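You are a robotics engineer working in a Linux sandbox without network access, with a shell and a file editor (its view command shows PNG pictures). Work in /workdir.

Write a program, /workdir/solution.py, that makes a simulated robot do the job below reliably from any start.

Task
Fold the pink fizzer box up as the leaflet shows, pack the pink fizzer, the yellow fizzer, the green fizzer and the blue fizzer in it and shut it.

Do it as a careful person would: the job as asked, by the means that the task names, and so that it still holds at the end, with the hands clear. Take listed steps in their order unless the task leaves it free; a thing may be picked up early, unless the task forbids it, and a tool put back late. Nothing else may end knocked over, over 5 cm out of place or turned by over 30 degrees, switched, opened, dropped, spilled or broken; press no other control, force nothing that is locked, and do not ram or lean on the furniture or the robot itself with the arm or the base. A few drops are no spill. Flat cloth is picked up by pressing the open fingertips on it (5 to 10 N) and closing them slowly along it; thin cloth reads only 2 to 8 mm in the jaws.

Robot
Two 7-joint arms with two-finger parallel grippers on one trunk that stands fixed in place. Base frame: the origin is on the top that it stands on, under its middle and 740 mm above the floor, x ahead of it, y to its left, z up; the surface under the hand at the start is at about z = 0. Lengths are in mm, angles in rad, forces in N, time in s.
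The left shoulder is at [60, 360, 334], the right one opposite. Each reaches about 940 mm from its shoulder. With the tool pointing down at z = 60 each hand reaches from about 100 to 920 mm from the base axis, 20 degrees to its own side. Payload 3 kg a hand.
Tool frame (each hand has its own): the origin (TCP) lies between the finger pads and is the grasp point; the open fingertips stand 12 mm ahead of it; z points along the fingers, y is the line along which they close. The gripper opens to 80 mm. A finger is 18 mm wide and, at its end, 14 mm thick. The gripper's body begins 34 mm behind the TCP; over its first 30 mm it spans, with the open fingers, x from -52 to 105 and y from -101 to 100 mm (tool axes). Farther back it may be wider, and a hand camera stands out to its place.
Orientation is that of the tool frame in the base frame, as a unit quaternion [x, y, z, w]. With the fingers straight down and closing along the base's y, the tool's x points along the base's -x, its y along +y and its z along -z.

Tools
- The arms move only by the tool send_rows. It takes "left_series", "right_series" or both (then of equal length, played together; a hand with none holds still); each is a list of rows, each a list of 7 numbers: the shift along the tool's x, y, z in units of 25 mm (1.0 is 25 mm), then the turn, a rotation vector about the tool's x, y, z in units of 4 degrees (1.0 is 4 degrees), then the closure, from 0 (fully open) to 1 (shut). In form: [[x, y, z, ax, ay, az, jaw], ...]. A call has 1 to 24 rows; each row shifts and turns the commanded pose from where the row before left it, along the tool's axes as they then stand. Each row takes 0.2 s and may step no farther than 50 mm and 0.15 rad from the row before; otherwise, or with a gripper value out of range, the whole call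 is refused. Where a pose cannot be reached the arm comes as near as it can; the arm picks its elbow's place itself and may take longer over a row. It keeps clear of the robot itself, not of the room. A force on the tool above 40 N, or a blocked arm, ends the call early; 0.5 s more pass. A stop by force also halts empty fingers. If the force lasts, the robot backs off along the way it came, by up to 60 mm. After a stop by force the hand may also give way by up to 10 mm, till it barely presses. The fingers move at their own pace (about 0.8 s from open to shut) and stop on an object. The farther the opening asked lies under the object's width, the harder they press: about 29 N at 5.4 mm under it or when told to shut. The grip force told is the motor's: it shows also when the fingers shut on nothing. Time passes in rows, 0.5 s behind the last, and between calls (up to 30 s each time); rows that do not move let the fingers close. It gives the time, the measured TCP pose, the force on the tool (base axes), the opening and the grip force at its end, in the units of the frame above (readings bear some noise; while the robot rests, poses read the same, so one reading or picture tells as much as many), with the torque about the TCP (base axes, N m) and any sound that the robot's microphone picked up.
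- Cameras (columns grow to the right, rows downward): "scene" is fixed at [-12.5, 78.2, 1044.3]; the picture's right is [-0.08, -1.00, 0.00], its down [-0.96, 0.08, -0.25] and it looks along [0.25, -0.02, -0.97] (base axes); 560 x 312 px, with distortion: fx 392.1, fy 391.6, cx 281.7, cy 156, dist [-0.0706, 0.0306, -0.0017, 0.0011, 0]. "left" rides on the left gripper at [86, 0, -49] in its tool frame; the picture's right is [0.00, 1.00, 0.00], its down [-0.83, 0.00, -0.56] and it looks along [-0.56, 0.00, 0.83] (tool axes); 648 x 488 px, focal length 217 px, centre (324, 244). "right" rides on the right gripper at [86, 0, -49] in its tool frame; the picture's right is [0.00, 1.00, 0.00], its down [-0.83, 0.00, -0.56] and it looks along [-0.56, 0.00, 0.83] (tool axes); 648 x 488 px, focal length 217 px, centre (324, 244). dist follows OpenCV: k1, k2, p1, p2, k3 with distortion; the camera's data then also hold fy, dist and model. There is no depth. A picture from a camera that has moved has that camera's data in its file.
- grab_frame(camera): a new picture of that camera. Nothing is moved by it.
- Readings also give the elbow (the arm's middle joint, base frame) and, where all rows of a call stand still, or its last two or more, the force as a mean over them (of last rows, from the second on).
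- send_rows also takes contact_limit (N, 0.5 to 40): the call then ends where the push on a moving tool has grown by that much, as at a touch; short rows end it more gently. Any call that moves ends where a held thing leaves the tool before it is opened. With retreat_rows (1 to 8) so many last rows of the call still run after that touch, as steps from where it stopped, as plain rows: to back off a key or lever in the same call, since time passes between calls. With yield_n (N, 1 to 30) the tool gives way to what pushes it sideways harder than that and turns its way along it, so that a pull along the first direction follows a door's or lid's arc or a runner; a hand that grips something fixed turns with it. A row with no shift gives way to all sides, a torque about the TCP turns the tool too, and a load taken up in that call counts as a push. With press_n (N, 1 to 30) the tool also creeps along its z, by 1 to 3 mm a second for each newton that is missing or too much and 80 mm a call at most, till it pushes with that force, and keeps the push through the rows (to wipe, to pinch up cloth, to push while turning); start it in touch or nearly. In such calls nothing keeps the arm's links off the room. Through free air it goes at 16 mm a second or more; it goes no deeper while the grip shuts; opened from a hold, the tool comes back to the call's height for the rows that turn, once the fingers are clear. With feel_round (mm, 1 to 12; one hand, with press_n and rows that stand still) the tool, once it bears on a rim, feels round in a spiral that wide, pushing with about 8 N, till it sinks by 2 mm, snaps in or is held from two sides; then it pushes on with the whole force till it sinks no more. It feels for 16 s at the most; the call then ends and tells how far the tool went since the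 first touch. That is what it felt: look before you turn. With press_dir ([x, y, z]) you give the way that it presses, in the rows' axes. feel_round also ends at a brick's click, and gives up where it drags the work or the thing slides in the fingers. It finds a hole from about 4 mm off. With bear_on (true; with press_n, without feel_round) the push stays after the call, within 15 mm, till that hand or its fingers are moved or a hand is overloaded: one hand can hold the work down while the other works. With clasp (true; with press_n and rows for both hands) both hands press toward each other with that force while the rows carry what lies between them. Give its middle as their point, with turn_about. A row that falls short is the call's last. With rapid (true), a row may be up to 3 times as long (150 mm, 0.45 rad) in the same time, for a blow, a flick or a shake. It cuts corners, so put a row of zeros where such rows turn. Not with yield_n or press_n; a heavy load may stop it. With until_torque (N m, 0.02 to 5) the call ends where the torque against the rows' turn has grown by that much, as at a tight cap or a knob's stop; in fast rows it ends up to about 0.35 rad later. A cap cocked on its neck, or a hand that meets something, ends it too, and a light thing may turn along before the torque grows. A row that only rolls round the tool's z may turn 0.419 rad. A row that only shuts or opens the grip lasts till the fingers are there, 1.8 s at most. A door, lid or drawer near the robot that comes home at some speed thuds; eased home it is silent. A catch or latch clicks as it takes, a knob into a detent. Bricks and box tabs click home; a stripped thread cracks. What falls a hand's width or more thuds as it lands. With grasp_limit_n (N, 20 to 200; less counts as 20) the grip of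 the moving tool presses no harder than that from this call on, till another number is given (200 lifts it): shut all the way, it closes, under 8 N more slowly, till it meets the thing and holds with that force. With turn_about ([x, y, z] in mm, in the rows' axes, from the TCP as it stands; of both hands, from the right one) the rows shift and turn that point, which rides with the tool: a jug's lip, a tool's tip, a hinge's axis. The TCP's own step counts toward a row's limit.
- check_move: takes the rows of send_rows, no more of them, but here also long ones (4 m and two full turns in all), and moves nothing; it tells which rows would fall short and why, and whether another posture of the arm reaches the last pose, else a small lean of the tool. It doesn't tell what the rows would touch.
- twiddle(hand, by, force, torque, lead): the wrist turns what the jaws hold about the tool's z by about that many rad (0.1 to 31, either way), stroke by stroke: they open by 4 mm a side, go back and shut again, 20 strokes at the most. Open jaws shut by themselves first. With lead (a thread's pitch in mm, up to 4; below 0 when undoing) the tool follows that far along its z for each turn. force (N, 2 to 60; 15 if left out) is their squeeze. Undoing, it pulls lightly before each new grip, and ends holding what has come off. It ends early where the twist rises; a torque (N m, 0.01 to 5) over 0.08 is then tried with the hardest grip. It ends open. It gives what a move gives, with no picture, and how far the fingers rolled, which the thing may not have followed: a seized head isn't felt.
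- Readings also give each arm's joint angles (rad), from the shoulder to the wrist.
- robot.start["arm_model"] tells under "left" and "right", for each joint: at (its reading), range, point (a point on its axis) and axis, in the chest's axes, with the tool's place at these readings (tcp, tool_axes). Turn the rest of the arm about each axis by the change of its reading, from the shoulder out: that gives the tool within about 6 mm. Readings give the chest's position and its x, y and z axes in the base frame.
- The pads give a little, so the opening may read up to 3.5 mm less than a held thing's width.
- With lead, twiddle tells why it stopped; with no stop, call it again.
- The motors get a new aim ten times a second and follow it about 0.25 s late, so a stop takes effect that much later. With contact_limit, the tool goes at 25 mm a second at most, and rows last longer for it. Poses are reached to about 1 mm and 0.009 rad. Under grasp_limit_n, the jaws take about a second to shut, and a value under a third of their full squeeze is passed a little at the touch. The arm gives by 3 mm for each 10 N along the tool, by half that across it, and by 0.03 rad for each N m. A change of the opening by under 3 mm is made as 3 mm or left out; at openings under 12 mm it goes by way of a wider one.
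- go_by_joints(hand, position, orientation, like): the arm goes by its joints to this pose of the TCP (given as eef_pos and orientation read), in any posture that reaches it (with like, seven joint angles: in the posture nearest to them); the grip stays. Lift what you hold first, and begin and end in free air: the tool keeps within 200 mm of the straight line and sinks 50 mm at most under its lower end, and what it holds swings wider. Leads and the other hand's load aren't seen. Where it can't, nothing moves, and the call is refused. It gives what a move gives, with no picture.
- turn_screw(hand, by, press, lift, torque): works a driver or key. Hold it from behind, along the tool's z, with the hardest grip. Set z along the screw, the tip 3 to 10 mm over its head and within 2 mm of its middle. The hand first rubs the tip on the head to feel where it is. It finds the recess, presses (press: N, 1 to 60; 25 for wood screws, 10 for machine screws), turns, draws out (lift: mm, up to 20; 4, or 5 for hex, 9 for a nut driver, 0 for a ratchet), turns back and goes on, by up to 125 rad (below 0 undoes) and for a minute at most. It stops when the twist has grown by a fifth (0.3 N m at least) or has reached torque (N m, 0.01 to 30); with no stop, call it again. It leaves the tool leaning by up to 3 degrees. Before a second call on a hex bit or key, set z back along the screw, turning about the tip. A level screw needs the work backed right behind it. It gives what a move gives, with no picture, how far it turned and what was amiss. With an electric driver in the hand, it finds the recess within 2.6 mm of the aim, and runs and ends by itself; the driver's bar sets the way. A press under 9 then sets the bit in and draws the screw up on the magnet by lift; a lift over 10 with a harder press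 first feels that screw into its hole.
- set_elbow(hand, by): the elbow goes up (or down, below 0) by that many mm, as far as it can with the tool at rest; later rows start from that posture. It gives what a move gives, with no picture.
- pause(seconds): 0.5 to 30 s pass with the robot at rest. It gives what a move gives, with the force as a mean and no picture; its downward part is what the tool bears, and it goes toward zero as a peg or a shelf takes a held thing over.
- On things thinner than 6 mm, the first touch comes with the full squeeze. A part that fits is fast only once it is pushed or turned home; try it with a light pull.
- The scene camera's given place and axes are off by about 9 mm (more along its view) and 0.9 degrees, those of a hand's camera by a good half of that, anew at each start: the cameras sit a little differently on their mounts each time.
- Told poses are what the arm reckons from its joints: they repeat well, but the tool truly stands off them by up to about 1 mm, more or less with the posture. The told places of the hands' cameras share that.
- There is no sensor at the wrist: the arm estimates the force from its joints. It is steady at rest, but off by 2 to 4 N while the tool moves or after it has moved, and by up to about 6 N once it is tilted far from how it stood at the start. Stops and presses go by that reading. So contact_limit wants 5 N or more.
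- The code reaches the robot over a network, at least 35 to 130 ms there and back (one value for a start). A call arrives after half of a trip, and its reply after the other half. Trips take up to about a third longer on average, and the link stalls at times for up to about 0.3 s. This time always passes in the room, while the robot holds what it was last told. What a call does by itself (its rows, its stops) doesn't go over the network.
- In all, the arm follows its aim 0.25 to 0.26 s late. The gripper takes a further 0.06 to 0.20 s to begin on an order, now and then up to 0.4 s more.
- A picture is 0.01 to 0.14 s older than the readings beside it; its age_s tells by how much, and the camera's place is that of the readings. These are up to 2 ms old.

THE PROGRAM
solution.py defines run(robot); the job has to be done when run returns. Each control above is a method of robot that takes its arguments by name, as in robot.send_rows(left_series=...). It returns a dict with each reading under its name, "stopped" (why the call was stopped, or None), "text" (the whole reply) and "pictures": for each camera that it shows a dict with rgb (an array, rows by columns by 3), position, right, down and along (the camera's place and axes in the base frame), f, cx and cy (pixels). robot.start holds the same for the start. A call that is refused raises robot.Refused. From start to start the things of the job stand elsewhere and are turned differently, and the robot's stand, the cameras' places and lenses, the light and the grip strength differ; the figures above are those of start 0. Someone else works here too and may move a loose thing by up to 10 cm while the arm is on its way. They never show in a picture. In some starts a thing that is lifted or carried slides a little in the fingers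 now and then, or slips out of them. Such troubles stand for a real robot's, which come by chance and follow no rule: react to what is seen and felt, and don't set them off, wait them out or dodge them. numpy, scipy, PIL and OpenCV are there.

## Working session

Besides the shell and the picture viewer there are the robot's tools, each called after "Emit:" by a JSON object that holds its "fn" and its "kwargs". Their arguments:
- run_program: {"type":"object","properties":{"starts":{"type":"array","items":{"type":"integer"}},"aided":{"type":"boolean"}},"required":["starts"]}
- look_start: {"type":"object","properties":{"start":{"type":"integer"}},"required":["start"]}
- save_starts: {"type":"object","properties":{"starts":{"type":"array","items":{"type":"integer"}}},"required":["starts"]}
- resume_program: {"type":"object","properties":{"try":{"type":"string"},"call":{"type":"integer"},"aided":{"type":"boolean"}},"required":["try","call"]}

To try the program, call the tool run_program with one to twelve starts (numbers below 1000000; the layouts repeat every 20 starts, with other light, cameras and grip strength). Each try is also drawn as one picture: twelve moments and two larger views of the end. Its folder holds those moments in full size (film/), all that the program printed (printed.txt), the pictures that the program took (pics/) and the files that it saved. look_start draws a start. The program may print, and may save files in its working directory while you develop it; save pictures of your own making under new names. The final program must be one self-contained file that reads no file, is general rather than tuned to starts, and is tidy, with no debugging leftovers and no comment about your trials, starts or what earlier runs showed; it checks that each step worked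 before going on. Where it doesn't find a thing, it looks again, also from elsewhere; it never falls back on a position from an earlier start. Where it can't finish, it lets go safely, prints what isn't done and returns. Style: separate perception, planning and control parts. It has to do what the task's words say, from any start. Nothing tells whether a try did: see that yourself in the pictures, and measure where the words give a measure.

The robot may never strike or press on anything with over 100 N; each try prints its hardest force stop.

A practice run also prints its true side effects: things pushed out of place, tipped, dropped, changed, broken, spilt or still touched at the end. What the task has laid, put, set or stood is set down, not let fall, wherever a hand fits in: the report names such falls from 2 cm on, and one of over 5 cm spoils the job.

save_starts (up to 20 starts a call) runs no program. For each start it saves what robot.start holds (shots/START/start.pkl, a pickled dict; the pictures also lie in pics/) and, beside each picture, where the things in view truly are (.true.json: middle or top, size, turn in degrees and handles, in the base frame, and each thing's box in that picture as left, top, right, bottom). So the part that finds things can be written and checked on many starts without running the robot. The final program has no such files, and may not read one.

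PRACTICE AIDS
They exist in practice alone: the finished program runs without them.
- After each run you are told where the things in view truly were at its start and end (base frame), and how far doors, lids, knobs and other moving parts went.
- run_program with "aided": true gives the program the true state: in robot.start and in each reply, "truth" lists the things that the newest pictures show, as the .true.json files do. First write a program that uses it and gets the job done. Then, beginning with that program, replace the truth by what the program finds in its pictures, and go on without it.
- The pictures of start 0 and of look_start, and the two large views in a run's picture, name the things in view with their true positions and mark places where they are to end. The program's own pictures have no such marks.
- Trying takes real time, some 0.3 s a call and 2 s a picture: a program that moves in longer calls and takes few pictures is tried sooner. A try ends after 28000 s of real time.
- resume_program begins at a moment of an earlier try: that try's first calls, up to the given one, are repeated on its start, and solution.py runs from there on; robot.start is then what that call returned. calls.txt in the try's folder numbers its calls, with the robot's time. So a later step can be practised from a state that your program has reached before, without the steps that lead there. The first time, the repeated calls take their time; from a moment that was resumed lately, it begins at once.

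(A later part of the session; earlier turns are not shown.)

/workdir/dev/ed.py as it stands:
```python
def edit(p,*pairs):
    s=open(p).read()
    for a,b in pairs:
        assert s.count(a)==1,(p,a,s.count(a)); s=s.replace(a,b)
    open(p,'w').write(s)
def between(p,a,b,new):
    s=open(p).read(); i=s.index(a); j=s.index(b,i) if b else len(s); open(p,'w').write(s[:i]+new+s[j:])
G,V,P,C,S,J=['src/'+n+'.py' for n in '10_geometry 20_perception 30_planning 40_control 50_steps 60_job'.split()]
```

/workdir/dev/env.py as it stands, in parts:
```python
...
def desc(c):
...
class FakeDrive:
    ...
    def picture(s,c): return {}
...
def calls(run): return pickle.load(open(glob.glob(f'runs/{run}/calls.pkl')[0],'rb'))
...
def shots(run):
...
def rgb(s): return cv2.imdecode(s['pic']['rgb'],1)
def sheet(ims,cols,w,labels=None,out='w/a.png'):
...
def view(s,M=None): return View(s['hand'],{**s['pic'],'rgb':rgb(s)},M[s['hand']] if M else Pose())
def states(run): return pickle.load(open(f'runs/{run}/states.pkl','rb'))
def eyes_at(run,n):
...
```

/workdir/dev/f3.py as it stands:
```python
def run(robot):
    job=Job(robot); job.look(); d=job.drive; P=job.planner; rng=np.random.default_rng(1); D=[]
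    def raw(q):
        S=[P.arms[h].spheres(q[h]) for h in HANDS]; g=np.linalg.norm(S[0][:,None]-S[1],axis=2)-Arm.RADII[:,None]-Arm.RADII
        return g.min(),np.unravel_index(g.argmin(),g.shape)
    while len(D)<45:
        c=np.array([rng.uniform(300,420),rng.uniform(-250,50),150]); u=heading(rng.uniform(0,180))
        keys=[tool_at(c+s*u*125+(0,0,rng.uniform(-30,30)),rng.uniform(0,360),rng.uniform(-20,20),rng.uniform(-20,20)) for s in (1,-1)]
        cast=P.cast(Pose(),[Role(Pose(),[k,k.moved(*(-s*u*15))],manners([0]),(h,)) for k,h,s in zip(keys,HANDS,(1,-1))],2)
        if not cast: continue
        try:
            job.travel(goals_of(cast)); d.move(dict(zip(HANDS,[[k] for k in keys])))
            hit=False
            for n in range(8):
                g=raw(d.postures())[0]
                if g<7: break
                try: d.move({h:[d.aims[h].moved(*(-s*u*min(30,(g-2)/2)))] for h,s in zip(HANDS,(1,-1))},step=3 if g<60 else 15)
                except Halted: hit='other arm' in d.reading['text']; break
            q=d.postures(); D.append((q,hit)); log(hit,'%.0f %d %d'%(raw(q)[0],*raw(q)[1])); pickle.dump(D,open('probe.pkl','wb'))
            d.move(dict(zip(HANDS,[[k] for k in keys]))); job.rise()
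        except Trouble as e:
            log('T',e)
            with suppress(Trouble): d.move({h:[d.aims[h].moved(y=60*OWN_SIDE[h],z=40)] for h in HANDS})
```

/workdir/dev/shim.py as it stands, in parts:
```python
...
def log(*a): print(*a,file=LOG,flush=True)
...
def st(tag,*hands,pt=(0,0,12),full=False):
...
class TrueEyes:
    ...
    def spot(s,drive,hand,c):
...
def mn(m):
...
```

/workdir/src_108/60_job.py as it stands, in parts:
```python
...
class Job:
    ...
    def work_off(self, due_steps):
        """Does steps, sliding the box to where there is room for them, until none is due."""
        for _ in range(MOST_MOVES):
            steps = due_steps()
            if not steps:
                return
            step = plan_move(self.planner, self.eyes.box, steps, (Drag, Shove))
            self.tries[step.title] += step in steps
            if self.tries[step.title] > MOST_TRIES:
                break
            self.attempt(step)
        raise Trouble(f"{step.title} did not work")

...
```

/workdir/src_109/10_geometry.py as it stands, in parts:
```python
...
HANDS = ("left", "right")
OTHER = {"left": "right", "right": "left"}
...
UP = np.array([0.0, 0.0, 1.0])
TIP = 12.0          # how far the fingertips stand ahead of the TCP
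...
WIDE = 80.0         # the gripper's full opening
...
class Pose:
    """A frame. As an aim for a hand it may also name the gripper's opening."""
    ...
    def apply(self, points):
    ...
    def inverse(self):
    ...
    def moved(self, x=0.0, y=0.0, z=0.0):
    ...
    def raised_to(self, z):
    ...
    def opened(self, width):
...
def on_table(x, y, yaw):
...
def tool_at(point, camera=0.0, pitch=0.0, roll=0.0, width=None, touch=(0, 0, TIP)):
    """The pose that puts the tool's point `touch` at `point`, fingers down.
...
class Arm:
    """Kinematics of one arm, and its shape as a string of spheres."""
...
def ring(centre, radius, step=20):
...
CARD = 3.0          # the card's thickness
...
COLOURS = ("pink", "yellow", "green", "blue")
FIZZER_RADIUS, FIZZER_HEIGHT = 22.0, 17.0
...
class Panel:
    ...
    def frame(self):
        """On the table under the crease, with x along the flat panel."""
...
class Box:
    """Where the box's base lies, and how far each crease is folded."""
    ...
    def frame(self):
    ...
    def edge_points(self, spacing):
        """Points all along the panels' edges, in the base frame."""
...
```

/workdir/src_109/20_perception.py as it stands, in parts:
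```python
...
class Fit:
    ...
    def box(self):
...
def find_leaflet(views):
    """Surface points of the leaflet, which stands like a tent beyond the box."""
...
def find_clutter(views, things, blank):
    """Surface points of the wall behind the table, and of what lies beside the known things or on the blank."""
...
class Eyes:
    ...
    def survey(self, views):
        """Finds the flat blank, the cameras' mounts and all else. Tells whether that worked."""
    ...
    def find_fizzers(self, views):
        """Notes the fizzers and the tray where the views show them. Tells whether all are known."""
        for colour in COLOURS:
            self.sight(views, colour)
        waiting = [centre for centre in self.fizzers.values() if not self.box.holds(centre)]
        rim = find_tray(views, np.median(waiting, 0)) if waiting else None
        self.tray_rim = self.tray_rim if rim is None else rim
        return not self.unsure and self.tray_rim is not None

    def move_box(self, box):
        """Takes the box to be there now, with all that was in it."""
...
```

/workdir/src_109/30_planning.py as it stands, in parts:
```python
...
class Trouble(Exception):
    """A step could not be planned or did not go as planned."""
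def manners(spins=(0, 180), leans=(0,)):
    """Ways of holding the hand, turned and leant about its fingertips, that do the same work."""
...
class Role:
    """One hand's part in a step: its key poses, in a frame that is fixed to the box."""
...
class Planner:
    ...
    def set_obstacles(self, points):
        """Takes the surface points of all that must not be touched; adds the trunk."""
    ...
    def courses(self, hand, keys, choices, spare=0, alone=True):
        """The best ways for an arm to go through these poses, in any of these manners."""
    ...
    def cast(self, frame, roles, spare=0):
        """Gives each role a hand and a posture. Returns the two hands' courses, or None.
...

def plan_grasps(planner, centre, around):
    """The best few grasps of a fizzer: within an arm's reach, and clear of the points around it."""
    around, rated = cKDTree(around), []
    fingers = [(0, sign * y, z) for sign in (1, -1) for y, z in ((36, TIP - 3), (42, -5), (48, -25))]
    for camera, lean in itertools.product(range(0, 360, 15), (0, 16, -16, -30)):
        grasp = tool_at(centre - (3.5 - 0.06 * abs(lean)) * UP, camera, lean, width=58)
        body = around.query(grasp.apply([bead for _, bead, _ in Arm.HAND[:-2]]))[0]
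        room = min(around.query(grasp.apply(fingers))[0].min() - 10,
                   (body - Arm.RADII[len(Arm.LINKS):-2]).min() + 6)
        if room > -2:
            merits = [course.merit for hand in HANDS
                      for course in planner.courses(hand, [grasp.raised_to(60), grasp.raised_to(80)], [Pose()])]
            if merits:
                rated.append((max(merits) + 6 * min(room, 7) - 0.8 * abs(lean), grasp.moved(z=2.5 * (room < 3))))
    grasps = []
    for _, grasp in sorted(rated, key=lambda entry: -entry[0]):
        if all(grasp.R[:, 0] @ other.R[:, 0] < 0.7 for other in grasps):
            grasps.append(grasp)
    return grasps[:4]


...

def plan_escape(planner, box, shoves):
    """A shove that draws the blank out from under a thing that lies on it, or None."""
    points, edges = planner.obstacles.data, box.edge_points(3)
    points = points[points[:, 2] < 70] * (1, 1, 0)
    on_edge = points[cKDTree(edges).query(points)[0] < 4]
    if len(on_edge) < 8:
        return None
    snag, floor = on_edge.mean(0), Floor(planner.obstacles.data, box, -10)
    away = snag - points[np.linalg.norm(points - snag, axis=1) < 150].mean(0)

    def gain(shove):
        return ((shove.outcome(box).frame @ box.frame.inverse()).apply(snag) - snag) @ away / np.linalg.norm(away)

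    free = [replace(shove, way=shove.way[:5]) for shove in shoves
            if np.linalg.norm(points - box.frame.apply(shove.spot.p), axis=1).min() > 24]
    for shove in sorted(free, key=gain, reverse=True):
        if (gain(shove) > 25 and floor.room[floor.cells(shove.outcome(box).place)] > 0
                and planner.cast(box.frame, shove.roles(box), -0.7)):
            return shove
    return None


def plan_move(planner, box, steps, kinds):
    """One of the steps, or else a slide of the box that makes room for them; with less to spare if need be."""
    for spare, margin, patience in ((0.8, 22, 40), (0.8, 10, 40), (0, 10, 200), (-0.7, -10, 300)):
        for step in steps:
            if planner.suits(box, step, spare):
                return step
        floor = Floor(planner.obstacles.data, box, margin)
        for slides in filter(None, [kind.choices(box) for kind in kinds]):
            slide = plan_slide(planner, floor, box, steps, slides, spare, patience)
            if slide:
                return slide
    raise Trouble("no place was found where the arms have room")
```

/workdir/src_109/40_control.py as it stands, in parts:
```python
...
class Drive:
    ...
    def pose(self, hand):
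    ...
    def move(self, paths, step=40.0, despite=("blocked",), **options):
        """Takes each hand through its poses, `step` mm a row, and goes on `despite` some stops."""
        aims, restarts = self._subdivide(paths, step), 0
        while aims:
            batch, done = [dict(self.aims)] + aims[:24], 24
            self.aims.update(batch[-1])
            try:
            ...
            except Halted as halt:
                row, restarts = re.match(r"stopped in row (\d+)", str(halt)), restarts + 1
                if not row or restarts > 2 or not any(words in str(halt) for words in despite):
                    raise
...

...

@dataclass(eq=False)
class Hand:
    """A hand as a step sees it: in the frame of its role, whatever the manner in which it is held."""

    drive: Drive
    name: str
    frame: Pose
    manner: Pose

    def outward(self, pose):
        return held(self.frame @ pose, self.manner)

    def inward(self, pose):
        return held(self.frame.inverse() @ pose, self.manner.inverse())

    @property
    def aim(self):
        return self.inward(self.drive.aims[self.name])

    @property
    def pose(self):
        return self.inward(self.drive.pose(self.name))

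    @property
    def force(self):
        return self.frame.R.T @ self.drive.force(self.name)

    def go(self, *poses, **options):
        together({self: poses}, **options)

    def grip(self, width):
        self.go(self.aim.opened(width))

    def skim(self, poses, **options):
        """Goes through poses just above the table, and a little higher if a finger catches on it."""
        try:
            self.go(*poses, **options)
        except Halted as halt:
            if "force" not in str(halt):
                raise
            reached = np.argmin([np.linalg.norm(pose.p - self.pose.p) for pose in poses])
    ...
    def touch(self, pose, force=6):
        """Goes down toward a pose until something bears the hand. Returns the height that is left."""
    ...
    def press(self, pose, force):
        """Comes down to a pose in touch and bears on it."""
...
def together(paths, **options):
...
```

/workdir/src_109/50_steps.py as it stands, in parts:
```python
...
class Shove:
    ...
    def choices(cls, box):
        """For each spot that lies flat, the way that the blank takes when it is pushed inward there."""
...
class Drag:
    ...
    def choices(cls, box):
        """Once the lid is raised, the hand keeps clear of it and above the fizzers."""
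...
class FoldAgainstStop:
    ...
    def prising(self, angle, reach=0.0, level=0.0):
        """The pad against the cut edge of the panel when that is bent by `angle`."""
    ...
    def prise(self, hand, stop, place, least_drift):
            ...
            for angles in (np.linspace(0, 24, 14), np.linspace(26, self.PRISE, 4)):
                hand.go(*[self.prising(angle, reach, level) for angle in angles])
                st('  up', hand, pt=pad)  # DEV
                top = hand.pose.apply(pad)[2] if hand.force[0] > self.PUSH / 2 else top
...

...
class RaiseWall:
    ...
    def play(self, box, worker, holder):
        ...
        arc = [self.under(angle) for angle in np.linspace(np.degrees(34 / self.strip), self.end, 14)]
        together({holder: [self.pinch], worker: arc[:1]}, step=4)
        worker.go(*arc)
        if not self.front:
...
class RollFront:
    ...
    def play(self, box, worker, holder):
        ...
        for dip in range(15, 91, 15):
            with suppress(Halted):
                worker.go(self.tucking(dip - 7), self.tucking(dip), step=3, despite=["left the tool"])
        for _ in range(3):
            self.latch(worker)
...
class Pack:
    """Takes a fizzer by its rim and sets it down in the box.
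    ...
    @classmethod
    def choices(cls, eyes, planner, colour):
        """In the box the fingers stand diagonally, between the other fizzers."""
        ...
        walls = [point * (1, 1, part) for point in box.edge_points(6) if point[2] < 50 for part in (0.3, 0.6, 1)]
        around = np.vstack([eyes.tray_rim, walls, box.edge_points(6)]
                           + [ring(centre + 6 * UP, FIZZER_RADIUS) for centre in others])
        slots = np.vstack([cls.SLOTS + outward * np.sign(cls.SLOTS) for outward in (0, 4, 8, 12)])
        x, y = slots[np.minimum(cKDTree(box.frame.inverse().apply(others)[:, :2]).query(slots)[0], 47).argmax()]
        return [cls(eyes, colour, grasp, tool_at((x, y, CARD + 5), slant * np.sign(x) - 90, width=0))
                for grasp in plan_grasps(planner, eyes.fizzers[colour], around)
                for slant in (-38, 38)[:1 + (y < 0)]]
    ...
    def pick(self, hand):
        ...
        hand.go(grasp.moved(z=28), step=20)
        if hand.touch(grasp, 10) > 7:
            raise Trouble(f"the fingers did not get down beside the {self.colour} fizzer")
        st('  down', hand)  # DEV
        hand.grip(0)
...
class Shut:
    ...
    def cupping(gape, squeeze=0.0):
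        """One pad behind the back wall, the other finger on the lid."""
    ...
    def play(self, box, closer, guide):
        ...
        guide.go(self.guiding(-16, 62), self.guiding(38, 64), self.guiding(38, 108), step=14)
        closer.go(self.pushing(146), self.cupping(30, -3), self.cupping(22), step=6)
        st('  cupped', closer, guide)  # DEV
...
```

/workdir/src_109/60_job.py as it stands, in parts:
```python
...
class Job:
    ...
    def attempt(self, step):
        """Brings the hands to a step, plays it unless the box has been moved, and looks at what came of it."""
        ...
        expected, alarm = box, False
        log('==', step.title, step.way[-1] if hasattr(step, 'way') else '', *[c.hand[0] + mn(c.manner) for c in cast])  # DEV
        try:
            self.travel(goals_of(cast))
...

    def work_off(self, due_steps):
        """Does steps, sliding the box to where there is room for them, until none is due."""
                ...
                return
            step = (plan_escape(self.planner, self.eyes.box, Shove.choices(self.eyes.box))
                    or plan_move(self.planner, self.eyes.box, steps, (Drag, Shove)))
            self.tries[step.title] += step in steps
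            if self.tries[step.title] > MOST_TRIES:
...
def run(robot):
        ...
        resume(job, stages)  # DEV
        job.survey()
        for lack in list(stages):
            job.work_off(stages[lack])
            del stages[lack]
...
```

View /workdir/w/a.png

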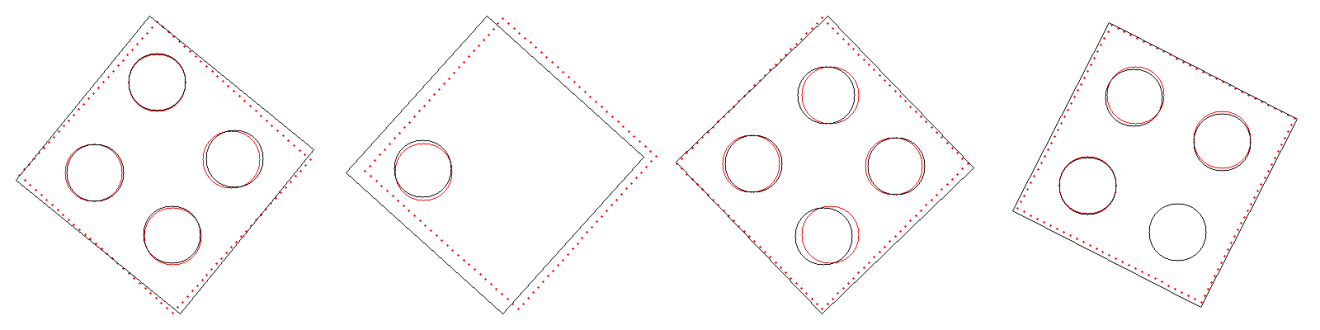

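```bash
cd /workdir; cat > dev/t.py <<'E'
from env import *
for d in sorted(glob.glob('runs/10[89]_*')):
    try: C=calls(d[5:])
    except Exception: continue
    L=open(d+'/log.txt').read(); o=[]
    for m in re.finditer(r'seen n=(\d+)[^\n]*\n(?:   [^\n]*\n)*== raising the (\w)',L):
        n=int(m[1]); cs=[c for c in C if n<c[-1]<n+22]
        for a,b,c in zip(cs,cs[1:],cs[2:]):
            if len([k for k in a[1] if 'series' in k])==2 and abs(max(a[3][h][0][2] for h in HANDS)-59)<4:
                h=[k for k in b[1] if 'series' in k][0][:-7]; o.append('%s%.0f/%.0f(z%.0f)'%(m[2],np.linalg.norm(b[4][h]-c[4][h]),np.linalg.norm(b[4][OTHER[h]]-c[4][OTHER[h]]),c[4][OTHER[h]][2]-b[4][OTHER[h]][2])); break
    print(d[-2:],*o[:3],end=' | ')
E
python3 dev/t.py; echo; grep -A14 -E "^== shutting" runs/109_start93/log.txt | grep -vE "stayed|gap " | cut -c1-175 | head -50; grep -B7 -m1 "TROUBLE" runs/109_start91/log.txt | cut -c1-150
```

```text
60 f5/3(z1) b1/2(z-1) | 61 f2/3(z1) b2/3(z2) | 65 | 68 f1/2(z2) b1/2(z2) | 69 f1/0(z-0) b1/2(z2) | 70 f3/3(z2) b2/2(z1) | 72 f3/2(z1) b4/3(z2) | 75 f3/5(z2) b1/3(z3) | 76 f4/1(z-0) b2/2(z1) | 77 f1/1(z0) b2/3(z0) | 78 | 79 f3/3(z2) b1/2(z1) | 82 f4/4(z1) b3/2(z1) | 83 f5/3(z3) b3/4(z4) | 85 f3/3(z2) b4/31(z31) b2/2(z0) | 86 f3/4(z2) b2/3(z2) | 87 f5/3(z1) b1/2(z2) | 89 f3/2(z1) b1/3(z2) | 91 f2/2(z-0) b6/3(z-0) | 93 f3/2(z1) b2/1(z-1) | 94 f2/3(z1) b1/1(z-0) | 95 f2/3(z-0) b1/2(z2) | 98 | 
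== shutting the lid  rc la
  held l[ -9.9 -99.1  49.9] w80 F[ 2 -3 15] box=335,-83,2/-177/0
  over r[-26.1  -0.2  80. ] w80 F[ 1 -1  3] l[ -9.8 -99.1  49.9] w80 F[ 3 -1 16] bw=91 lid=50
  cupped r[-33.1  -0.4  55.1] w80 F[3 0 3] l[ 45.3 -99.2 100.7] w80 F[ 1 -2 -1] lid=66 RBe=90 box=334,-81,1/-175/0
  flap r[-34.8  -0.2  54.3] w80 F[ 6 -1  1] l[ -6.2 -98.7  62. ] w80 F[ 3 -2  3] lid=70 fl=106 box=333,-83,2/-176/0
  flap r[-37.6   0.4  53.3] w80 F[5 1 0] l[ -7.4 -99.4  54.5] w80 F[ 3 -2  1] lid=72 fl=114 box=334,-81,2/-176/0
   HALT n=657 stopped in row 3 (left hand): the arm was blocked (hand on something outside); the commanded pose is
   HALT n=658 stopped in row 4 (left hand): the arm was blocked (hand on something outside); the commanded pose is
   HALT n=659 stopped in row 2 (left hand): the arm was blocked (hand on something outside); the commanded pose is
   TROUBLE stopped in row 2 (left hand): the arm was blocked (hand on s
seen n=666 0.97 (332,-77,183) fw=77 wt=88 iw=84 bw=43 lid=52 fl=98 RFe=84 RBe=86 Rw=96 LFe=84 | err [-1.4  0.8  0.2] fw-12 iw-7 bw-6 lid+9 fl+31 RFe-5 LFe-5
   slide 70 1 to [307.2 -78.7 191.7] in 1 tested 1 1 level 0.8 22
== dragging the box to where the arms have room [25.5  0.   8.5] rc la
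--
== shutting the lid  rc la
  held l[-10.1 -99.6  50. ] w80 F[ 1 -3 15] lid=38
  over r[-27.6   0.1  80.6] w80 F[ 0 -2  4] l[-10.1 -99.5  49.9] w80 F[ 0 -3 15] bw=80 lid=63 LBe=96 Lw=93
  cupped r[-31.1   1.1  63.5] w78 F[ 4 -3 29] l[ 45.  -99.  101.1] w80 F[ 1 -2  0] bw=84 lid=70 LBe=89 box=308,-80,1/-168/0
  flap r[-33.4   1.7  63.4] w78 F[ 7 -3 31] l[ -5.9 -99.   61. ] w80 F[ 5 -4 -4] bw=86 lid=68 fl=84 box=308,-79,1/-168/0
  flap r[-35.9   2.2  61.7] w78 F[ 8 -2 30] l[ -6.9 -99.2  52.6] w80 F[ 5 -3 -8] bw=88 fl=91
   HALT n=706 stopped in row 3 (right hand): the force on the tool passed its limit at 41 N (the readings are from [ 2  5 -1] [ 2 -2  8]
   TROUBLE stopped in row 3 (right hand): the force on the tool passed 
   resync right [-2.5  2.6 -1.2] [0.4 0.5 0. ] 0.9
seen n=713 0.96 (308,-78,192) bw=52 lid=41 fl=64 | err [-0.7 -0.5 -0.3] iw-7 RFe-5 LFe-5
== shutting the lid  rc la
  held l[ -9.8 -98.9  49.9] w80 F[ 2 -1 16] bw=50 lid=42 fl=60 box=309,-78,2/-167/0
  over r[-27.3   0.1  79.7] w80 F[ 0 -2  4] l[ -9.8 -99.   49.7] w80 F[ 1 -2 19] bw=80 lid=63 LBe=94 box=310,-78,2/-167/0
  cupped r[-31.5   1.4  63.7] w78 F[ 2 -2 35] l[ 44.9 -98.9 100.7] w80 F[ 1 -2  0] wt=88 bw=83 lid=70 Rw=90 LBe=89 Lw=91 box=310,-78,1/-167/0
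  flap r[-32.7   1.4  63.4] w78 F[ 8 -1 33] l[ -5.  -99.1  60.3] w80 F[ 4 -3 -4] fl=75 box=310,-77,1/-167/0
  flap r[-35.2   1.9  61.8] w78 F[ 9 -4 36] l[ -4.6 -99.9  51.7] w80 F[ 7 -2 -8] bw=86 fl=80
   HALT n=728 stopped in row 3 (right hand): the force on the tool passed its limit at 46 N (the readings are from [ 0  3 -1] [ 0 -3  5]
   TROUBLE stopped in row 3 (right hand): the force on the tool passed 
   resync right [-2.2  3.4 -0.1] [-0.9 -1.8 -1.6] 1.2
seen n=735 0.95 (306,-64,194) wt=85 iw=81 | err [-0.8 -0.3 -0.3] iw-10 RFe-5 Rw+5 LFe-6
== shutting the lid  rc la
  held l[ -9.6 -98.8  50.1] w80 F[ 1 -2 18] bw=51 lid=43 fl=60 box=307,-64,2/-165/0
  over r[-24.9   0.2  82.8] w80 F[ 0 -1  4] l[ -8.6 -99.   49.7] w80 F[ 3 -2 18] fw=91 bw=78 lid=63 LBe=96 box=308,-62,2/-164/0
  cupped r[-33.2  -0.4  54.7] w80 F[ 1 -2  1] l[ 45.3 -98.9  99.9] w80 F[ 1 -1  0] bw=87 lid=71 LBe=90 box=308,-63,2/-164/0
  flap r[-35.5   0.3  54.1] w80 F[ 3 -2  2] l[ -6.7 -98.8  61.5] w80 F[ 3 -1  0] fw=89 fl=107 box=307,-61,2/-164/0
  flap r[-38.8   0.   52.7] w80 F[ 2 -2  3] l[ -7.5 -98.7  54.5] w80 F[ 1 -3  1] lid=74 fl=116 box=307,-59,2/-164/0
  flap r[-40.3   0.7  50.2] w80 F[ 3 -2  5] l[ -6.7 -98.1  50.8] w80 F[ 3 -3  2] bw=89 lid=79 fl=123 box=308,-59,2/-165/0
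  in r[-36.6   0.4  47.3] w80 F[ 0  0 -1] l[ 17.1 -99.3  52.4] w80 F[ 0 -3  0] bw=86 lid=84 fl=90
  gape5 r[-39.3  -0.1  44.6] w80 F[5 0 3] l[ 10.3 -98.6  26.2] w80 F[ 4 -2  0] fw=91 bw=91 fl=95 box=308,-62,2/-165/0
  gape0 r[-39.5  -0.1  41. ] w80 F[6 1 4] l[ 10.4 -98.7  26.2] w80 F[ 5 -3  0] lid=90 fl=91
  gape-4 r[-39.8   0.5  40. ] w80 F[5 1 6] l[ 10.3 -98.8  26.2] w80 F[ 4 -3  0] lid=92 fl=88 box=309,-62,2/-165/0
  free r[-29.6  -0.2  58. ] w80 F[0 1 0] l[ 27.5 -99.3  32.8] w80 F[ 0 -2  0] fw=89 bw=87 fl=86 box=308,-62,2/-165/0
seen n=763 0.94 (307,-61,194) bw=88 lid=92 fl=86 Rw=93 | err [-0.1  0.4 -0.3] iw-10 RFe-5 LFe-6
== folding the right lid wing up  lc rc
   gap 60 l m0.99 room 71 r m0.58 room 89
   stayed [-0.9  0.2  0.1] 0.98
  push -38 2.7 l[10.2  1.9  1.4] w80 F[26  0  3] Lw=36 box=363,-12,2/178/0
   resync left [-13.7  -0.8  -4.2] [-22.2   0.6   0.8] 2.2
  up l[ 7.4  1.  11.4] w80 F[22  0  1] Rw=17 Lw=39 box=365,-11,2/178/0
   HALT n=337 left hand: row 1 (row 1: the arm would meet the other arm; short by 9.0 mm and 0.052 rad)
   TROUBLE left hand out of reach, approached as far as the arm can: ro
```

```bash
cd /workdir; cat > dev/t.py <<'E'
exec(open('dev/ed.py').read())
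between(P,'def plan_escape','def plan_move','')
between(P,'def plan_grasps','    grasps = []','''def plan_grasps(planner, centre, around, rim, spare):
    """The best few grasps of a fizzer: within an arm's reach, and clear of the points around it.

    The tray's rim is so low that a finger may also come to stand on it.
    """
    around, rim, rated = cKDTree(around), cKDTree(rim), []
    fingers = [(0, sign * y, z) for sign in (1, -1) for y, z in ((35, TIP - 3), (41, -5), (47, -25))]
    for camera, lean in itertools.product(range(0, 360, 15), (0, 16, -16, -30)):
        grasp = tool_at(centre - (3.5 - 0.06 * abs(lean)) * UP, camera, lean, width=56)
        body = around.query(grasp.apply([bead for _, bead, _ in Arm.HAND[:-2]]))[0]
        room = min(around.query(grasp.apply(fingers))[0].min() - 10,
                   (body - Arm.RADII[len(Arm.LINKS):-2]).min() + 6)
        if room > 8 * spare - 2:
            merits = [course.merit for hand in HANDS for course in
                      planner.courses(hand, [grasp.raised_to(60), grasp.raised_to(80)], [Pose()], spare)]
            if merits:
                rated.append((max(merits) + 6 * min(room, 7) - 0.8 * abs(lean)
                              + 3 * np.clip(rim.query(grasp.apply(fingers))[0].min(), 9, 17), grasp))
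''')
edit(S,('''        around = np.vstack([eyes.tray_rim, walls, box.edge_points(6)]
                           + [ring(centre + 6 * UP, FIZZER_RADIUS) for centre in others])
''','''        around = np.vstack([walls, box.edge_points(6)] + [ring(centre + 6 * UP, FIZZER_RADIUS) for centre in others])
'''),('def choices(cls, eyes, planner, colour):','def choices(cls, eyes, planner, colour, spare=0):'),
('eyes.fizzers[colour], around)','eyes.fizzers[colour], around, eyes.tray_rim, spare)'),
('''        if hand.touch(grasp, 10) > 7:
            raise Trouble(f"the fingers did not get down beside the {self.colour} fizzer")
''','''        if hand.touch(grasp, 12) > 7:
            raise Trouble(f"the fingers did not get down beside the {self.colour} fizzer")
        hand.go(grasp.raised_to(hand.pose.p[2] + 0.5))
'''),
('''        together({holder: [self.pinch], worker: arc[:1]}, step=4)
''','''        try:
            together({holder: [self.pinch], worker: arc[:1]}, step=4, contact_limit=18)
        except Halted as halt:
            raise Trouble("the box has slid in the fingers") from halt
'''),
('self.cupping(30, -3), self.cupping(22)','self.cupping(32, -14), self.cupping(24, -9), self.cupping(22)'),
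('''                hand.go(*[self.prising(angle, reach, level) for angle in angles])
''','''                with suppress(Halted):
                    hand.go(*[self.prising(angle, reach, level) for angle in angles])
'''),
('''@dataclass(eq=False)
class Shove:''','''@dataclass(eq=False)
class Uncover:
    """Pinches cloth that lies on the blank and lays it back, while the other hand holds the blank down."""

    spot: Pose      # on the cloth just beside the blank, with x toward the cloth's bulk
    title = "taking the cloth off the blank"
    PINCH, HOLD = tool_at((0, 0, 0), width=70), tool_at((0, 0, CARD), width=WIDE)

    @classmethod
    def needed(cls, box, clutter):
        cloth = box.frame.inverse().apply(clutter[clutter[:, 2] < 70]) * (1, 1, 0)
        distance = cKDTree(Box(0, 0, 0).edge_points(3)).query(cloth)[0]
        if (distance < 4).sum() < 15:
            return None
        snag = cloth[distance < 4].mean(0)
        x, y, _ = cloth[np.linalg.norm(cloth - snag, axis=1) < 110].mean(0) - snag
        return cls(on_table(*snag[:2], np.degrees(np.arctan2(y, x))) @ Pose((28, 0, 0)))

    def outcome(self, box):
        return box

    def roles(self, box):
        return [Role(self.spot, [self.PINCH, self.PINCH.moved(x=50, z=45)], manners(leans=(0, -18, 18))),
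                Role(Pose(), [self.HOLD], manners((0, 90, 180, 270), (-18, 18)))]

    def play(self, box, picker, holder):
        holder.press(self.HOLD, 20)
        picker.go(self.PINCH.moved(z=40), step=20)
        picker.touch(self.PINCH, 8)
        st('  on', picker, holder)  # DEV
        picker.go(*[picker.aim.opened(width) for width in range(60, -1, -10)])
        picker.grip(0)
        st('  pinched', picker, holder)  # DEV
        picker.drive.picture(picker.name)  # DEV
        picker.go(self.PINCH.moved(x=15, z=15), self.PINCH.moved(x=50, z=45), step=4)
        st('  pulled', picker, holder)  # DEV
        picker.drive.picture(holder.name)  # DEV
        picker.grip(60)


@dataclass(eq=False)
class Shove:'''))
edit(C,('restarts > 2','restarts > 5'))
edit(J,('''            step = (plan_escape(self.planner, self.eyes.box, Shove.choices(self.eyes.box))
                    or plan_move(self.planner, self.eyes.box, steps, (Drag, Shove)))
''','''            step = plan_move(self.planner, self.eyes.box, steps, (Drag, Shove))
'''),('''        for colour in COLOURS:
            if colour not in inside:
                steps = Pack.choices(self.eyes, self.planner, colour)
                if not steps:
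                    raise Trouble(f"no hand gets at the {colour} fizzer")
                return steps
        return []
''','''        waiting = [colour for colour in COLOURS if colour not in inside]
        for spare, colour in itertools.product((0, -0.7), waiting):
            steps = Pack.choices(self.eyes, self.planner, colour, spare)
            if steps:
                return steps
        if waiting:
            raise Trouble(f"no hand gets at the {waiting[0]} fizzer")
        return []
'''),('''    def work_off(self''','''    def uncover(self):
        """Frees the blank of cloth that it would otherwise drag along."""
        for _ in range(3):
            step, obstacles = Uncover.needed(self.eyes.box, self.eyes.fixed), self.eyes.obstacles
            if not step:
                return
            cloth = np.linalg.norm(obstacles - self.eyes.box.frame.apply(step.spot.p), axis=1) < 170
            self.planner.set_obstacles(obstacles[~cloth])
            self.attempt(step)
            self.survey()

    def work_off(self'''),('''        job.survey()
''','''        job.survey()
        job.uncover()
'''),('''        log('==', step.title, step.way[-1] if hasattr(step, 'way') else '', *[c.hand[0] + mn(c.manner) for c in cast])  # DEV
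''','''        if not cast:
            raise Trouble(f"the arms have no room for {step.title}")
        log('==', step.title, step.way[-1] if hasattr(step, 'way') else '', *[c.hand[0] + mn(c.manner) for c in cast])  # DEV
'''))
E
python3 dev/t.py; cat > dev/t.py <<'E'
from env import *
for run in ('108_start78','109_start98','108_start75','109_start95','109_start85'):
    S=[s for s in shots(run) if s['tag']=='survey']
    e,P=eyes_at(run,min(states(run)))
    V=[view(s,e.mounts) for s in S]
    e.fixed=find_leaflet(V); e.fixed=np.vstack([e.fixed,find_clutter(V,e.obstacles,e.box.edge_points(6))])
    c=e.box.frame.inverse().apply(e.fixed[e.fixed[:,2]<70])*(1,1,0)
    s=Uncover.needed(e.box,e.fixed); print(run,(cKDTree(Box(0,0,0).edge_points(3)).query(c)[0]<4).sum(),s and (s.spot.p,s.spot.R[:,0]))
    if s:
        o=e.obstacles; P.set_obstacles(o[np.linalg.norm(o-e.box.frame.apply(s.spot.p),axis=1)>170]); print([desc(P.cast(e.box.frame,s.roles(e.box),k)) for k in (0,1,2)])
E
python3 dev/t.py; cat > dev/f2.py <<'E'
MOST_MOVES=3
E
sh dev/mk f2
```

```text
108_start78 28 (array([ 50.4, 303.5,   0. ]), array([0.1, 1. , 0. ]))
['rc,d+/96', 'rc,d+/96', 'rc,d+/96']
109_start98 26 (array([ 50.1, 305.2,   0. ]), array([0.1, 1. , 0. ]))
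['rc,d+/97', 'rc,d+/97', 'rc,d+/97']
108_start75 7 None
109_start95 7 None
109_start85 0 None
```

Emit:
{"fn": "run_program", "kwargs": {"starts": [18,38], "aided": true}}

```text
start 18: the program ran to its end; ended at 166 s after 99 calls; force stops 0; side effects: purple tee was pushed out of place; picture: runs/110_start18/film.png
truly, at the start (base frame, mm): pink fizzer box middle [308.0, -162.0, 2.0], turned -124.0 degrees; pink fizzer middle [233.0, 285.0, 13.0], turned -51.0 degrees; yellow fizzer middle [281.0, 226.0, 13.0], turned -51.0 degrees; green fizzer middle [292.0, 333.0, 13.0], turned -51.0 degrees; blue fizzer middle [340.0, 273.0, 13.0], turned -51.0 degrees; fizzer box leaflet middle [550.0, 192.0, 133.0], turned -83.0 degrees; pink fizzer box left back ear middle [445.0, -130.0, 2.0], turned to 0.0 degrees (shut 90.0, open 0.0); pink fizzer box left side middle [366.0, -76.0, 2.0], turned to 0.0 degrees (shut 90.0, open 0.0); pink fizzer box left lid wing middle [517.0, -191.0, 3.0], turned to -0.0 degrees (shut 90.0, open 0.0); fizzer tray middle [286.0, 279.0, 6.0], turned -51.0 degrees; pink fizzer box left front ear middle [285.0, -22.0, 2.0], turned to 0.0 degrees (shut 90.0, open 0.0); pink fizzer box back wall middle [388.0, -216.0, 2.0], turned to 0.3 degrees (shut 90.0, open 0.0); pink fizzer box lid middle [462.0, -266.0, 3.0], turned to 0.6 degrees (shut 90.0, open 0.0); pink fizzer box lid flap middle [533.0, -315.0, 4.0], turned to 0.0 degrees (shut 90.0, open 0.0)
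truly, at the end (base frame, mm): pink fizzer box middle [238.0, -77.0, 2.0], turned -138.0 degrees; pink fizzer middle [233.0, 285.0, 13.0], turned -51.0 degrees; pink fizzer box inside top [240.0, -78.0, 3.0], turned -138.0 degrees; yellow fizzer middle [281.0, 226.0, 13.0], turned -51.0 degrees; green fizzer middle [292.0, 333.0, 13.0], turned -51.0 degrees; blue fizzer middle [340.0, 273.0, 13.0], turned -51.0 degrees; pink fizzer box lid middle [363.0, -215.0, 3.0], turned to 0.8 degrees (shut 90.0, open 0.0); pink fizzer box lid flap middle [421.0, -279.0, 5.0], turned to -0.2 degrees (shut 90.0, open 0.0); pink fizzer box left lid wing middle [434.0, -154.0, 3.0], turned to -0.0 degrees (shut 90.0, open 0.0); fizzer box leaflet middle [550.0, 192.0, 133.0], turned -83.0 degrees; pink fizzer box left front ear middle [249.0, 65.0, 2.0], turned to 0.0 degrees (shut 90.0, open 0.0); pink fizzer box right lid wing middle [296.0, -279.0, 3.0], turned to -0.0 degrees (shut 90.0, open 0.0); pink fizzer box back wall middle [303.0, -148.0, 2.0], turned to 0.4 degrees (shut 90.0, open 0.0); pink fizzer box left side middle [315.0, -7.0, 2.0], turned to -0.0 degrees (shut 90.0, open 0.0); pink fizzer box left back ear middle [378.0, -78.0, 2.0], turned to 0.1 degrees (shut 90.0, open 0.0); fizzer tray middle [286.0, 279.0, 6.0], turned -51.0 degrees
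truly, parts that move: pink fizzer box left back ear turns from 90 (shut) to 0 (open) degrees: 0 at the start, 0 to 0.1 on the way, 0.1 at the end; pink fizzer box left side turns from 90 (shut) to 0 (open) degrees: 0 at the start, 0 to 0 on the way, -0 at the end; pink fizzer box left lid wing turns from 90 (shut) to 0 (open) degrees: -0 at the start, -0 to -0 on the way, -0 at the end; pink fizzer box left front ear turns from 90 (shut) to 0 (open) degrees: 0 at the start, 0 to 0 on the way, 0 at the end; pink fizzer box back wall turns from 90 (shut) to 0 (open) degrees: 0.3 at the start, 0.3 to 0.6 on the way, 0.4 at the end; pink fizzer box lid turns from 90 (shut) to 0 (open) degrees: 0.6 at the start, 0.6 to 0.8 on the way, 0.8 at the end; pink fizzer box lid flap turns from 90 (shut) to 0 (open) degrees: 0 at the start, -0.3 to 0 on the way, -0.2 at the end; pink fizzer box right lid wing turns from 90 (shut) to 0 (open) degrees: -0 at the start, -0 to -0 on the way, -0 at the end
Stopped, because shoving the blank to where the arms have room did not work. Not done: the sides are not folded up; the ears are not turned in; the front wall is not latched; the lid's wings and flap are not folded; the fizzers are not all packed; the lid is not shut.

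start 38: the program ran to its end; ended at 162 s after 100 calls; force stops 0; side effects: purple tee was pushed out of place; picture: runs/110_start38/film.png
truly, at the start (base frame, mm): pink fizzer box middle [308.0, -162.0, 2.0], turned -124.0 degrees; pink fizzer middle [233.0, 285.0, 13.0], turned -51.0 degrees; pink fizzer box inside top [310.0, -163.0, 3.0], turned -124.0 degrees; yellow fizzer middle [281.0, 226.0, 13.0], turned -51.0 degrees; green fizzer middle [292.0, 333.0, 13.0], turned -51.0 degrees; blue fizzer middle [340.0, 273.0, 13.0], turned -51.0 degrees; fizzer box leaflet middle [550.0, 192.0, 133.0], turned -83.0 degrees; pink fizzer box left back ear middle [445.0, -130.0, 2.0], turned to 0.0 degrees (shut 90.0, open 0.0); pink fizzer box left side middle [366.0, -76.0, 2.0], turned to 0.0 degrees (shut 90.0, open 0.0); pink fizzer box left front ear middle [285.0, -22.0, 2.0], turned to 0.0 degrees (shut 90.0, open 0.0); pink fizzer box left lid wing middle [517.0, -191.0, 3.0], turned to -0.0 degrees (shut 90.0, open 0.0); pink fizzer box back wall middle [388.0, -216.0, 2.0], turned to 0.3 degrees (shut 90.0, open 0.0); fizzer tray middle [286.0, 279.0, 6.0], turned -51.0 degrees; pink fizzer box lid middle [462.0, -266.0, 3.0], turned to 0.6 degrees (shut 90.0, open 0.0); pink fizzer box front wall middle [229.0, -108.0, 2.0], turned to 0.0 degrees (shut 90.0, open 0.0); pink fizzer box wall top middle [208.0, -94.0, 2.0], turned to -0.0 degrees (shut 90.0, open 0.0)
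truly, at the end (base frame, mm): pink fizzer box middle [263.0, -136.0, 2.0], turned -162.0 degrees; pink fizzer middle [233.0, 285.0, 13.0], turned -51.0 degrees; pink fizzer box inside top [264.0, -138.0, 3.0], turned -162.0 degrees; yellow fizzer middle [281.0, 226.0, 13.0], turned -51.0 degrees; green fizzer middle [292.0, 333.0, 13.0], turned -51.0 degrees; blue fizzer middle [340.0, 273.0, 13.0], turned -51.0 degrees; pink fizzer box left back ear middle [391.0, -194.0, 2.0], turned to 0.1 degrees (shut 90.0, open 0.0); pink fizzer box left lid wing middle [412.0, -286.0, 4.0], turned to 0.0 degrees (shut 90.0, open 0.0); fizzer box leaflet middle [550.0, 192.0, 133.0], turned -83.0 degrees; pink fizzer box back wall middle [294.0, -227.0, 2.0], turned to 0.6 degrees (shut 90.0, open 0.0); pink fizzer box left side middle [361.0, -104.0, 2.0], turned to 0.0 degrees (shut 90.0, open 0.0); pink fizzer box lid middle [322.0, -313.0, 4.0], turned to 0.7 degrees (shut 90.0, open 0.0); pink fizzer box left front ear middle [330.0, -11.0, 2.0], turned to 0.0 degrees (shut 90.0, open 0.0); fizzer tray middle [286.0, 279.0, 6.0], turned -51.0 degrees; pink fizzer box lid flap middle [349.0, -395.0, 5.0], turned to 0.0 degrees (shut 90.0, open 0.0); pink fizzer box inner wall middle [217.0, 1.0, 2.0], turned to -0.0 degrees (shut 90.0, open 0.0)
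truly, parts that move: pink fizzer box left back ear turns from 90 (shut) to 0 (open) degrees: 0 at the start, 0 to 0.1 on the way, 0.1 at the end; pink fizzer box left side turns from 90 (shut) to 0 (open) degrees: 0 at the start, 0 to 0 on the way, 0 at the end; pink fizzer box left front ear turns from 90 (shut) to 0 (open) degrees: 0 at the start, 0 to 0 on the way, 0 at the end; pink fizzer box left lid wing turns from 90 (shut) to 0 (open) degrees: -0 at the start, -0 to -0 on the way, 0 at the end; pink fizzer box back wall turns from 90 (shut) to 0 (open) degrees: 0.3 at the start, 0.3 to 1.1 on the way, 0.6 at the end; pink fizzer box lid turns from 90 (shut) to 0 (open) degrees: 0.6 at the start, 0.6 to 1.1 on the way, 0.7 at the end; pink fizzer box front wall turns from 90 (shut) to 0 (open) degrees: 0 at the start, 0 to 0 on the way, 0 at the end; pink fizzer box wall top turns from 90 (shut) to 0 (open) degrees: -0 at the start, -0 to -0 on the way, -0 at the end
Stopped, because shoving the blank to where the arms have room did not work. Not done: the sides are not folded up; the ears are not turned in; the front wall is not latched; the lid's wings and flap are not folded; the fizzers are not all packed; the lid is not shut.
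```

```bash
cd /workdir; for s in 18 38; do grep -vE "stayed|gap " runs/110_start$s/log.txt | cut -c1-150; done; cat > dev/t.py <<'E'
from env import *
ims=[]
for r in ('110_start18','110_start38'):
    S=shots(r); L=[s for s in S if s['tag']=='look' and s['hand']=='right']; H=[s for s in S if s['tag']=='hover']
    print([s['truth'].get('purple t-shirt',{}).get('centre') for s in L]); ims+=[H[2],H[3],L[0]]
sheet([rgb(s) for s in ims],3,440)
E
python3 dev/t.py
```

```text
seen n=17 1.00 (308,-161,235) | err [ 0.8  0.5 -0.4]
== taking the cloth off the blank  rc ld+
   HALT n=27 stopped in row 19 (right hand): the force on the tool changed by as much as was asked; the commanded [0 3 0] [-2  0  4]
  on r[0.4 1.  8.6] w70 F[-1 -1  4] l[0.5 1.1 4.1] w80 F[-2 -2  0] box=308,-162,2/-124/0
  pinched r[0.4 0.9 9.9] w15 F[ 1 -1  6] l[0.3 1.2 4.1] w80 F[-3 -1  0] box=308,-160,2/-121/0
  pulled r[48.3 -1.3 43.2] w70 F[-2 -1  1] l[0.3 1.2 4.1] w80 F[-2 -1  0]
   resync right [-2.5 -0.8 -1.6] [-0.3 -0.1 -0.3] 0.3
seen n=39 0.99 (309,-160,239) | err [0.6 0.4 0.3]
seen n=56 1.00 (309,-160,239) | err [0.7 0.3 0.2]
   slide 8 11 to [ 348.5 -169.7  182.7] in 2 tested 1 2 level 0.8 22
== shoving the blank to where the arms have room [ -68.3 -125.3  -10.1] rc la
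  shoved r[49.5 61.7  3.6] w80 F[1 2 0] box=235,-41,2/-130/0
seen n=71 0.99 (236,-40,230) | err [1.1 0.3 0.1]
   slide 25 10 to [ 318.2 -174.7  176.6] in 3 tested 10 1 level 0.8 22
== shoving the blank to where the arms have room [ -3.4  92.1 -24.3] ra la
  shoved r[-129.1   51.8    3.3] w80 F[1 0 1] box=320,-98,2/-150/0
seen n=85 0.99 (320,-98,209) | err [ 0.1 -0.4 -0.2]
   slide 22 6 to [ 325.5 -181.1  175.9] in 2 tested 1 1 level 0.8 22
== shoving the blank to where the arms have room [ 37.2 -74.5   5.9] rc la
  shoved r[-67.  121.    3.6] w80 F[0 1 0] box=238,-76,2/-138/0
seen n=98 0.99 (239,-76,221) | err [ 1.1  0.8 -0.2]
GIVE UP shoving the blank to where the arms have room did not work
seen n=17 1.00 (307,-162,235) | err [-0.1 -0.6 -0.5]
== taking the cloth off the blank  rc lc+
   HALT n=27 stopped in row 19 (right hand): the force on the tool changed by as much as was asked; the commanded [1 0 2] [2 1 3]
  on r[0.9 0.2 8.5] w70 F[1 2 3] l[1.  0.9 4.1] w80 F[-1  1  2] box=309,-162,2/-124/0
  pinched r[ 0.6 -0.2  8.8] w12 F[0 0 4] l[0.9 0.8 4.1] w80 F[-1  1  2] box=308,-161,2/-122/0
  pulled r[48.5 -0.8 44.3] w70 F[0 1 0] l[0.9 0.8 4.1] w80 F[-1  1  1]
seen n=39 0.99 (308,-161,237) | err [ 0.5 -0.7 -0.5]
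seen n=56 1.00 (308,-161,237) | err [ 0.4 -0.6 -0.6]
   slide 1 6 to [ 322.2 -185.3  176.5] in 3 tested 15 3 level 0.8 22
== shoving the blank to where the arms have room [-80.    9.  -12.9] lc ra
  shoved l[ -0.5 -25.3   3.6] w80 F[1 2 0] box=368,-111,2/-137/0
seen n=70 0.99 (368,-111,222) | err [-0.5 -1.1 -0.2]
   slide 8 2 to [ 333.  -180.8  176.6] in 3 tested 3 2 level 0.8 22
== shoving the blank to where the arms have room [-15.  -32.4  -2.5] rc la
  shoved r[ 77.5 169.4   3.2] w80 F[-1  2 -1] box=357,-79,2/-139/0
seen n=84 0.99 (357,-80,220) | err [ 0.7 -0.2 -0.3]
   slide 21 15 to [ 321.  -185.5  172.4] in 2 tested 4 1 level 0.8 22
== shoving the blank to where the arms have room [ 44.3 -15.1 -37.6] ra la
  shoved r[121.5 204.3   3.9] w80 F[-1  1 -1] box=263,-135,2/-162/0
seen n=99 0.99 (262,-136,198) | err [-0.  -0.7  0.1]
GIVE UP shoving the blank to where the arms have room did not work
[[585.0, -435.0, 26.0], [537.0, -395.0, 21.0], [537.0, -415.0, 21.0], [530.0, -407.0, 20.0]]
[[586.0, -435.0, 26.0], [586.0, -435.0, 26.0], [576.0, -424.0, 25.0], [462.0, -447.0, 20.0]]
```

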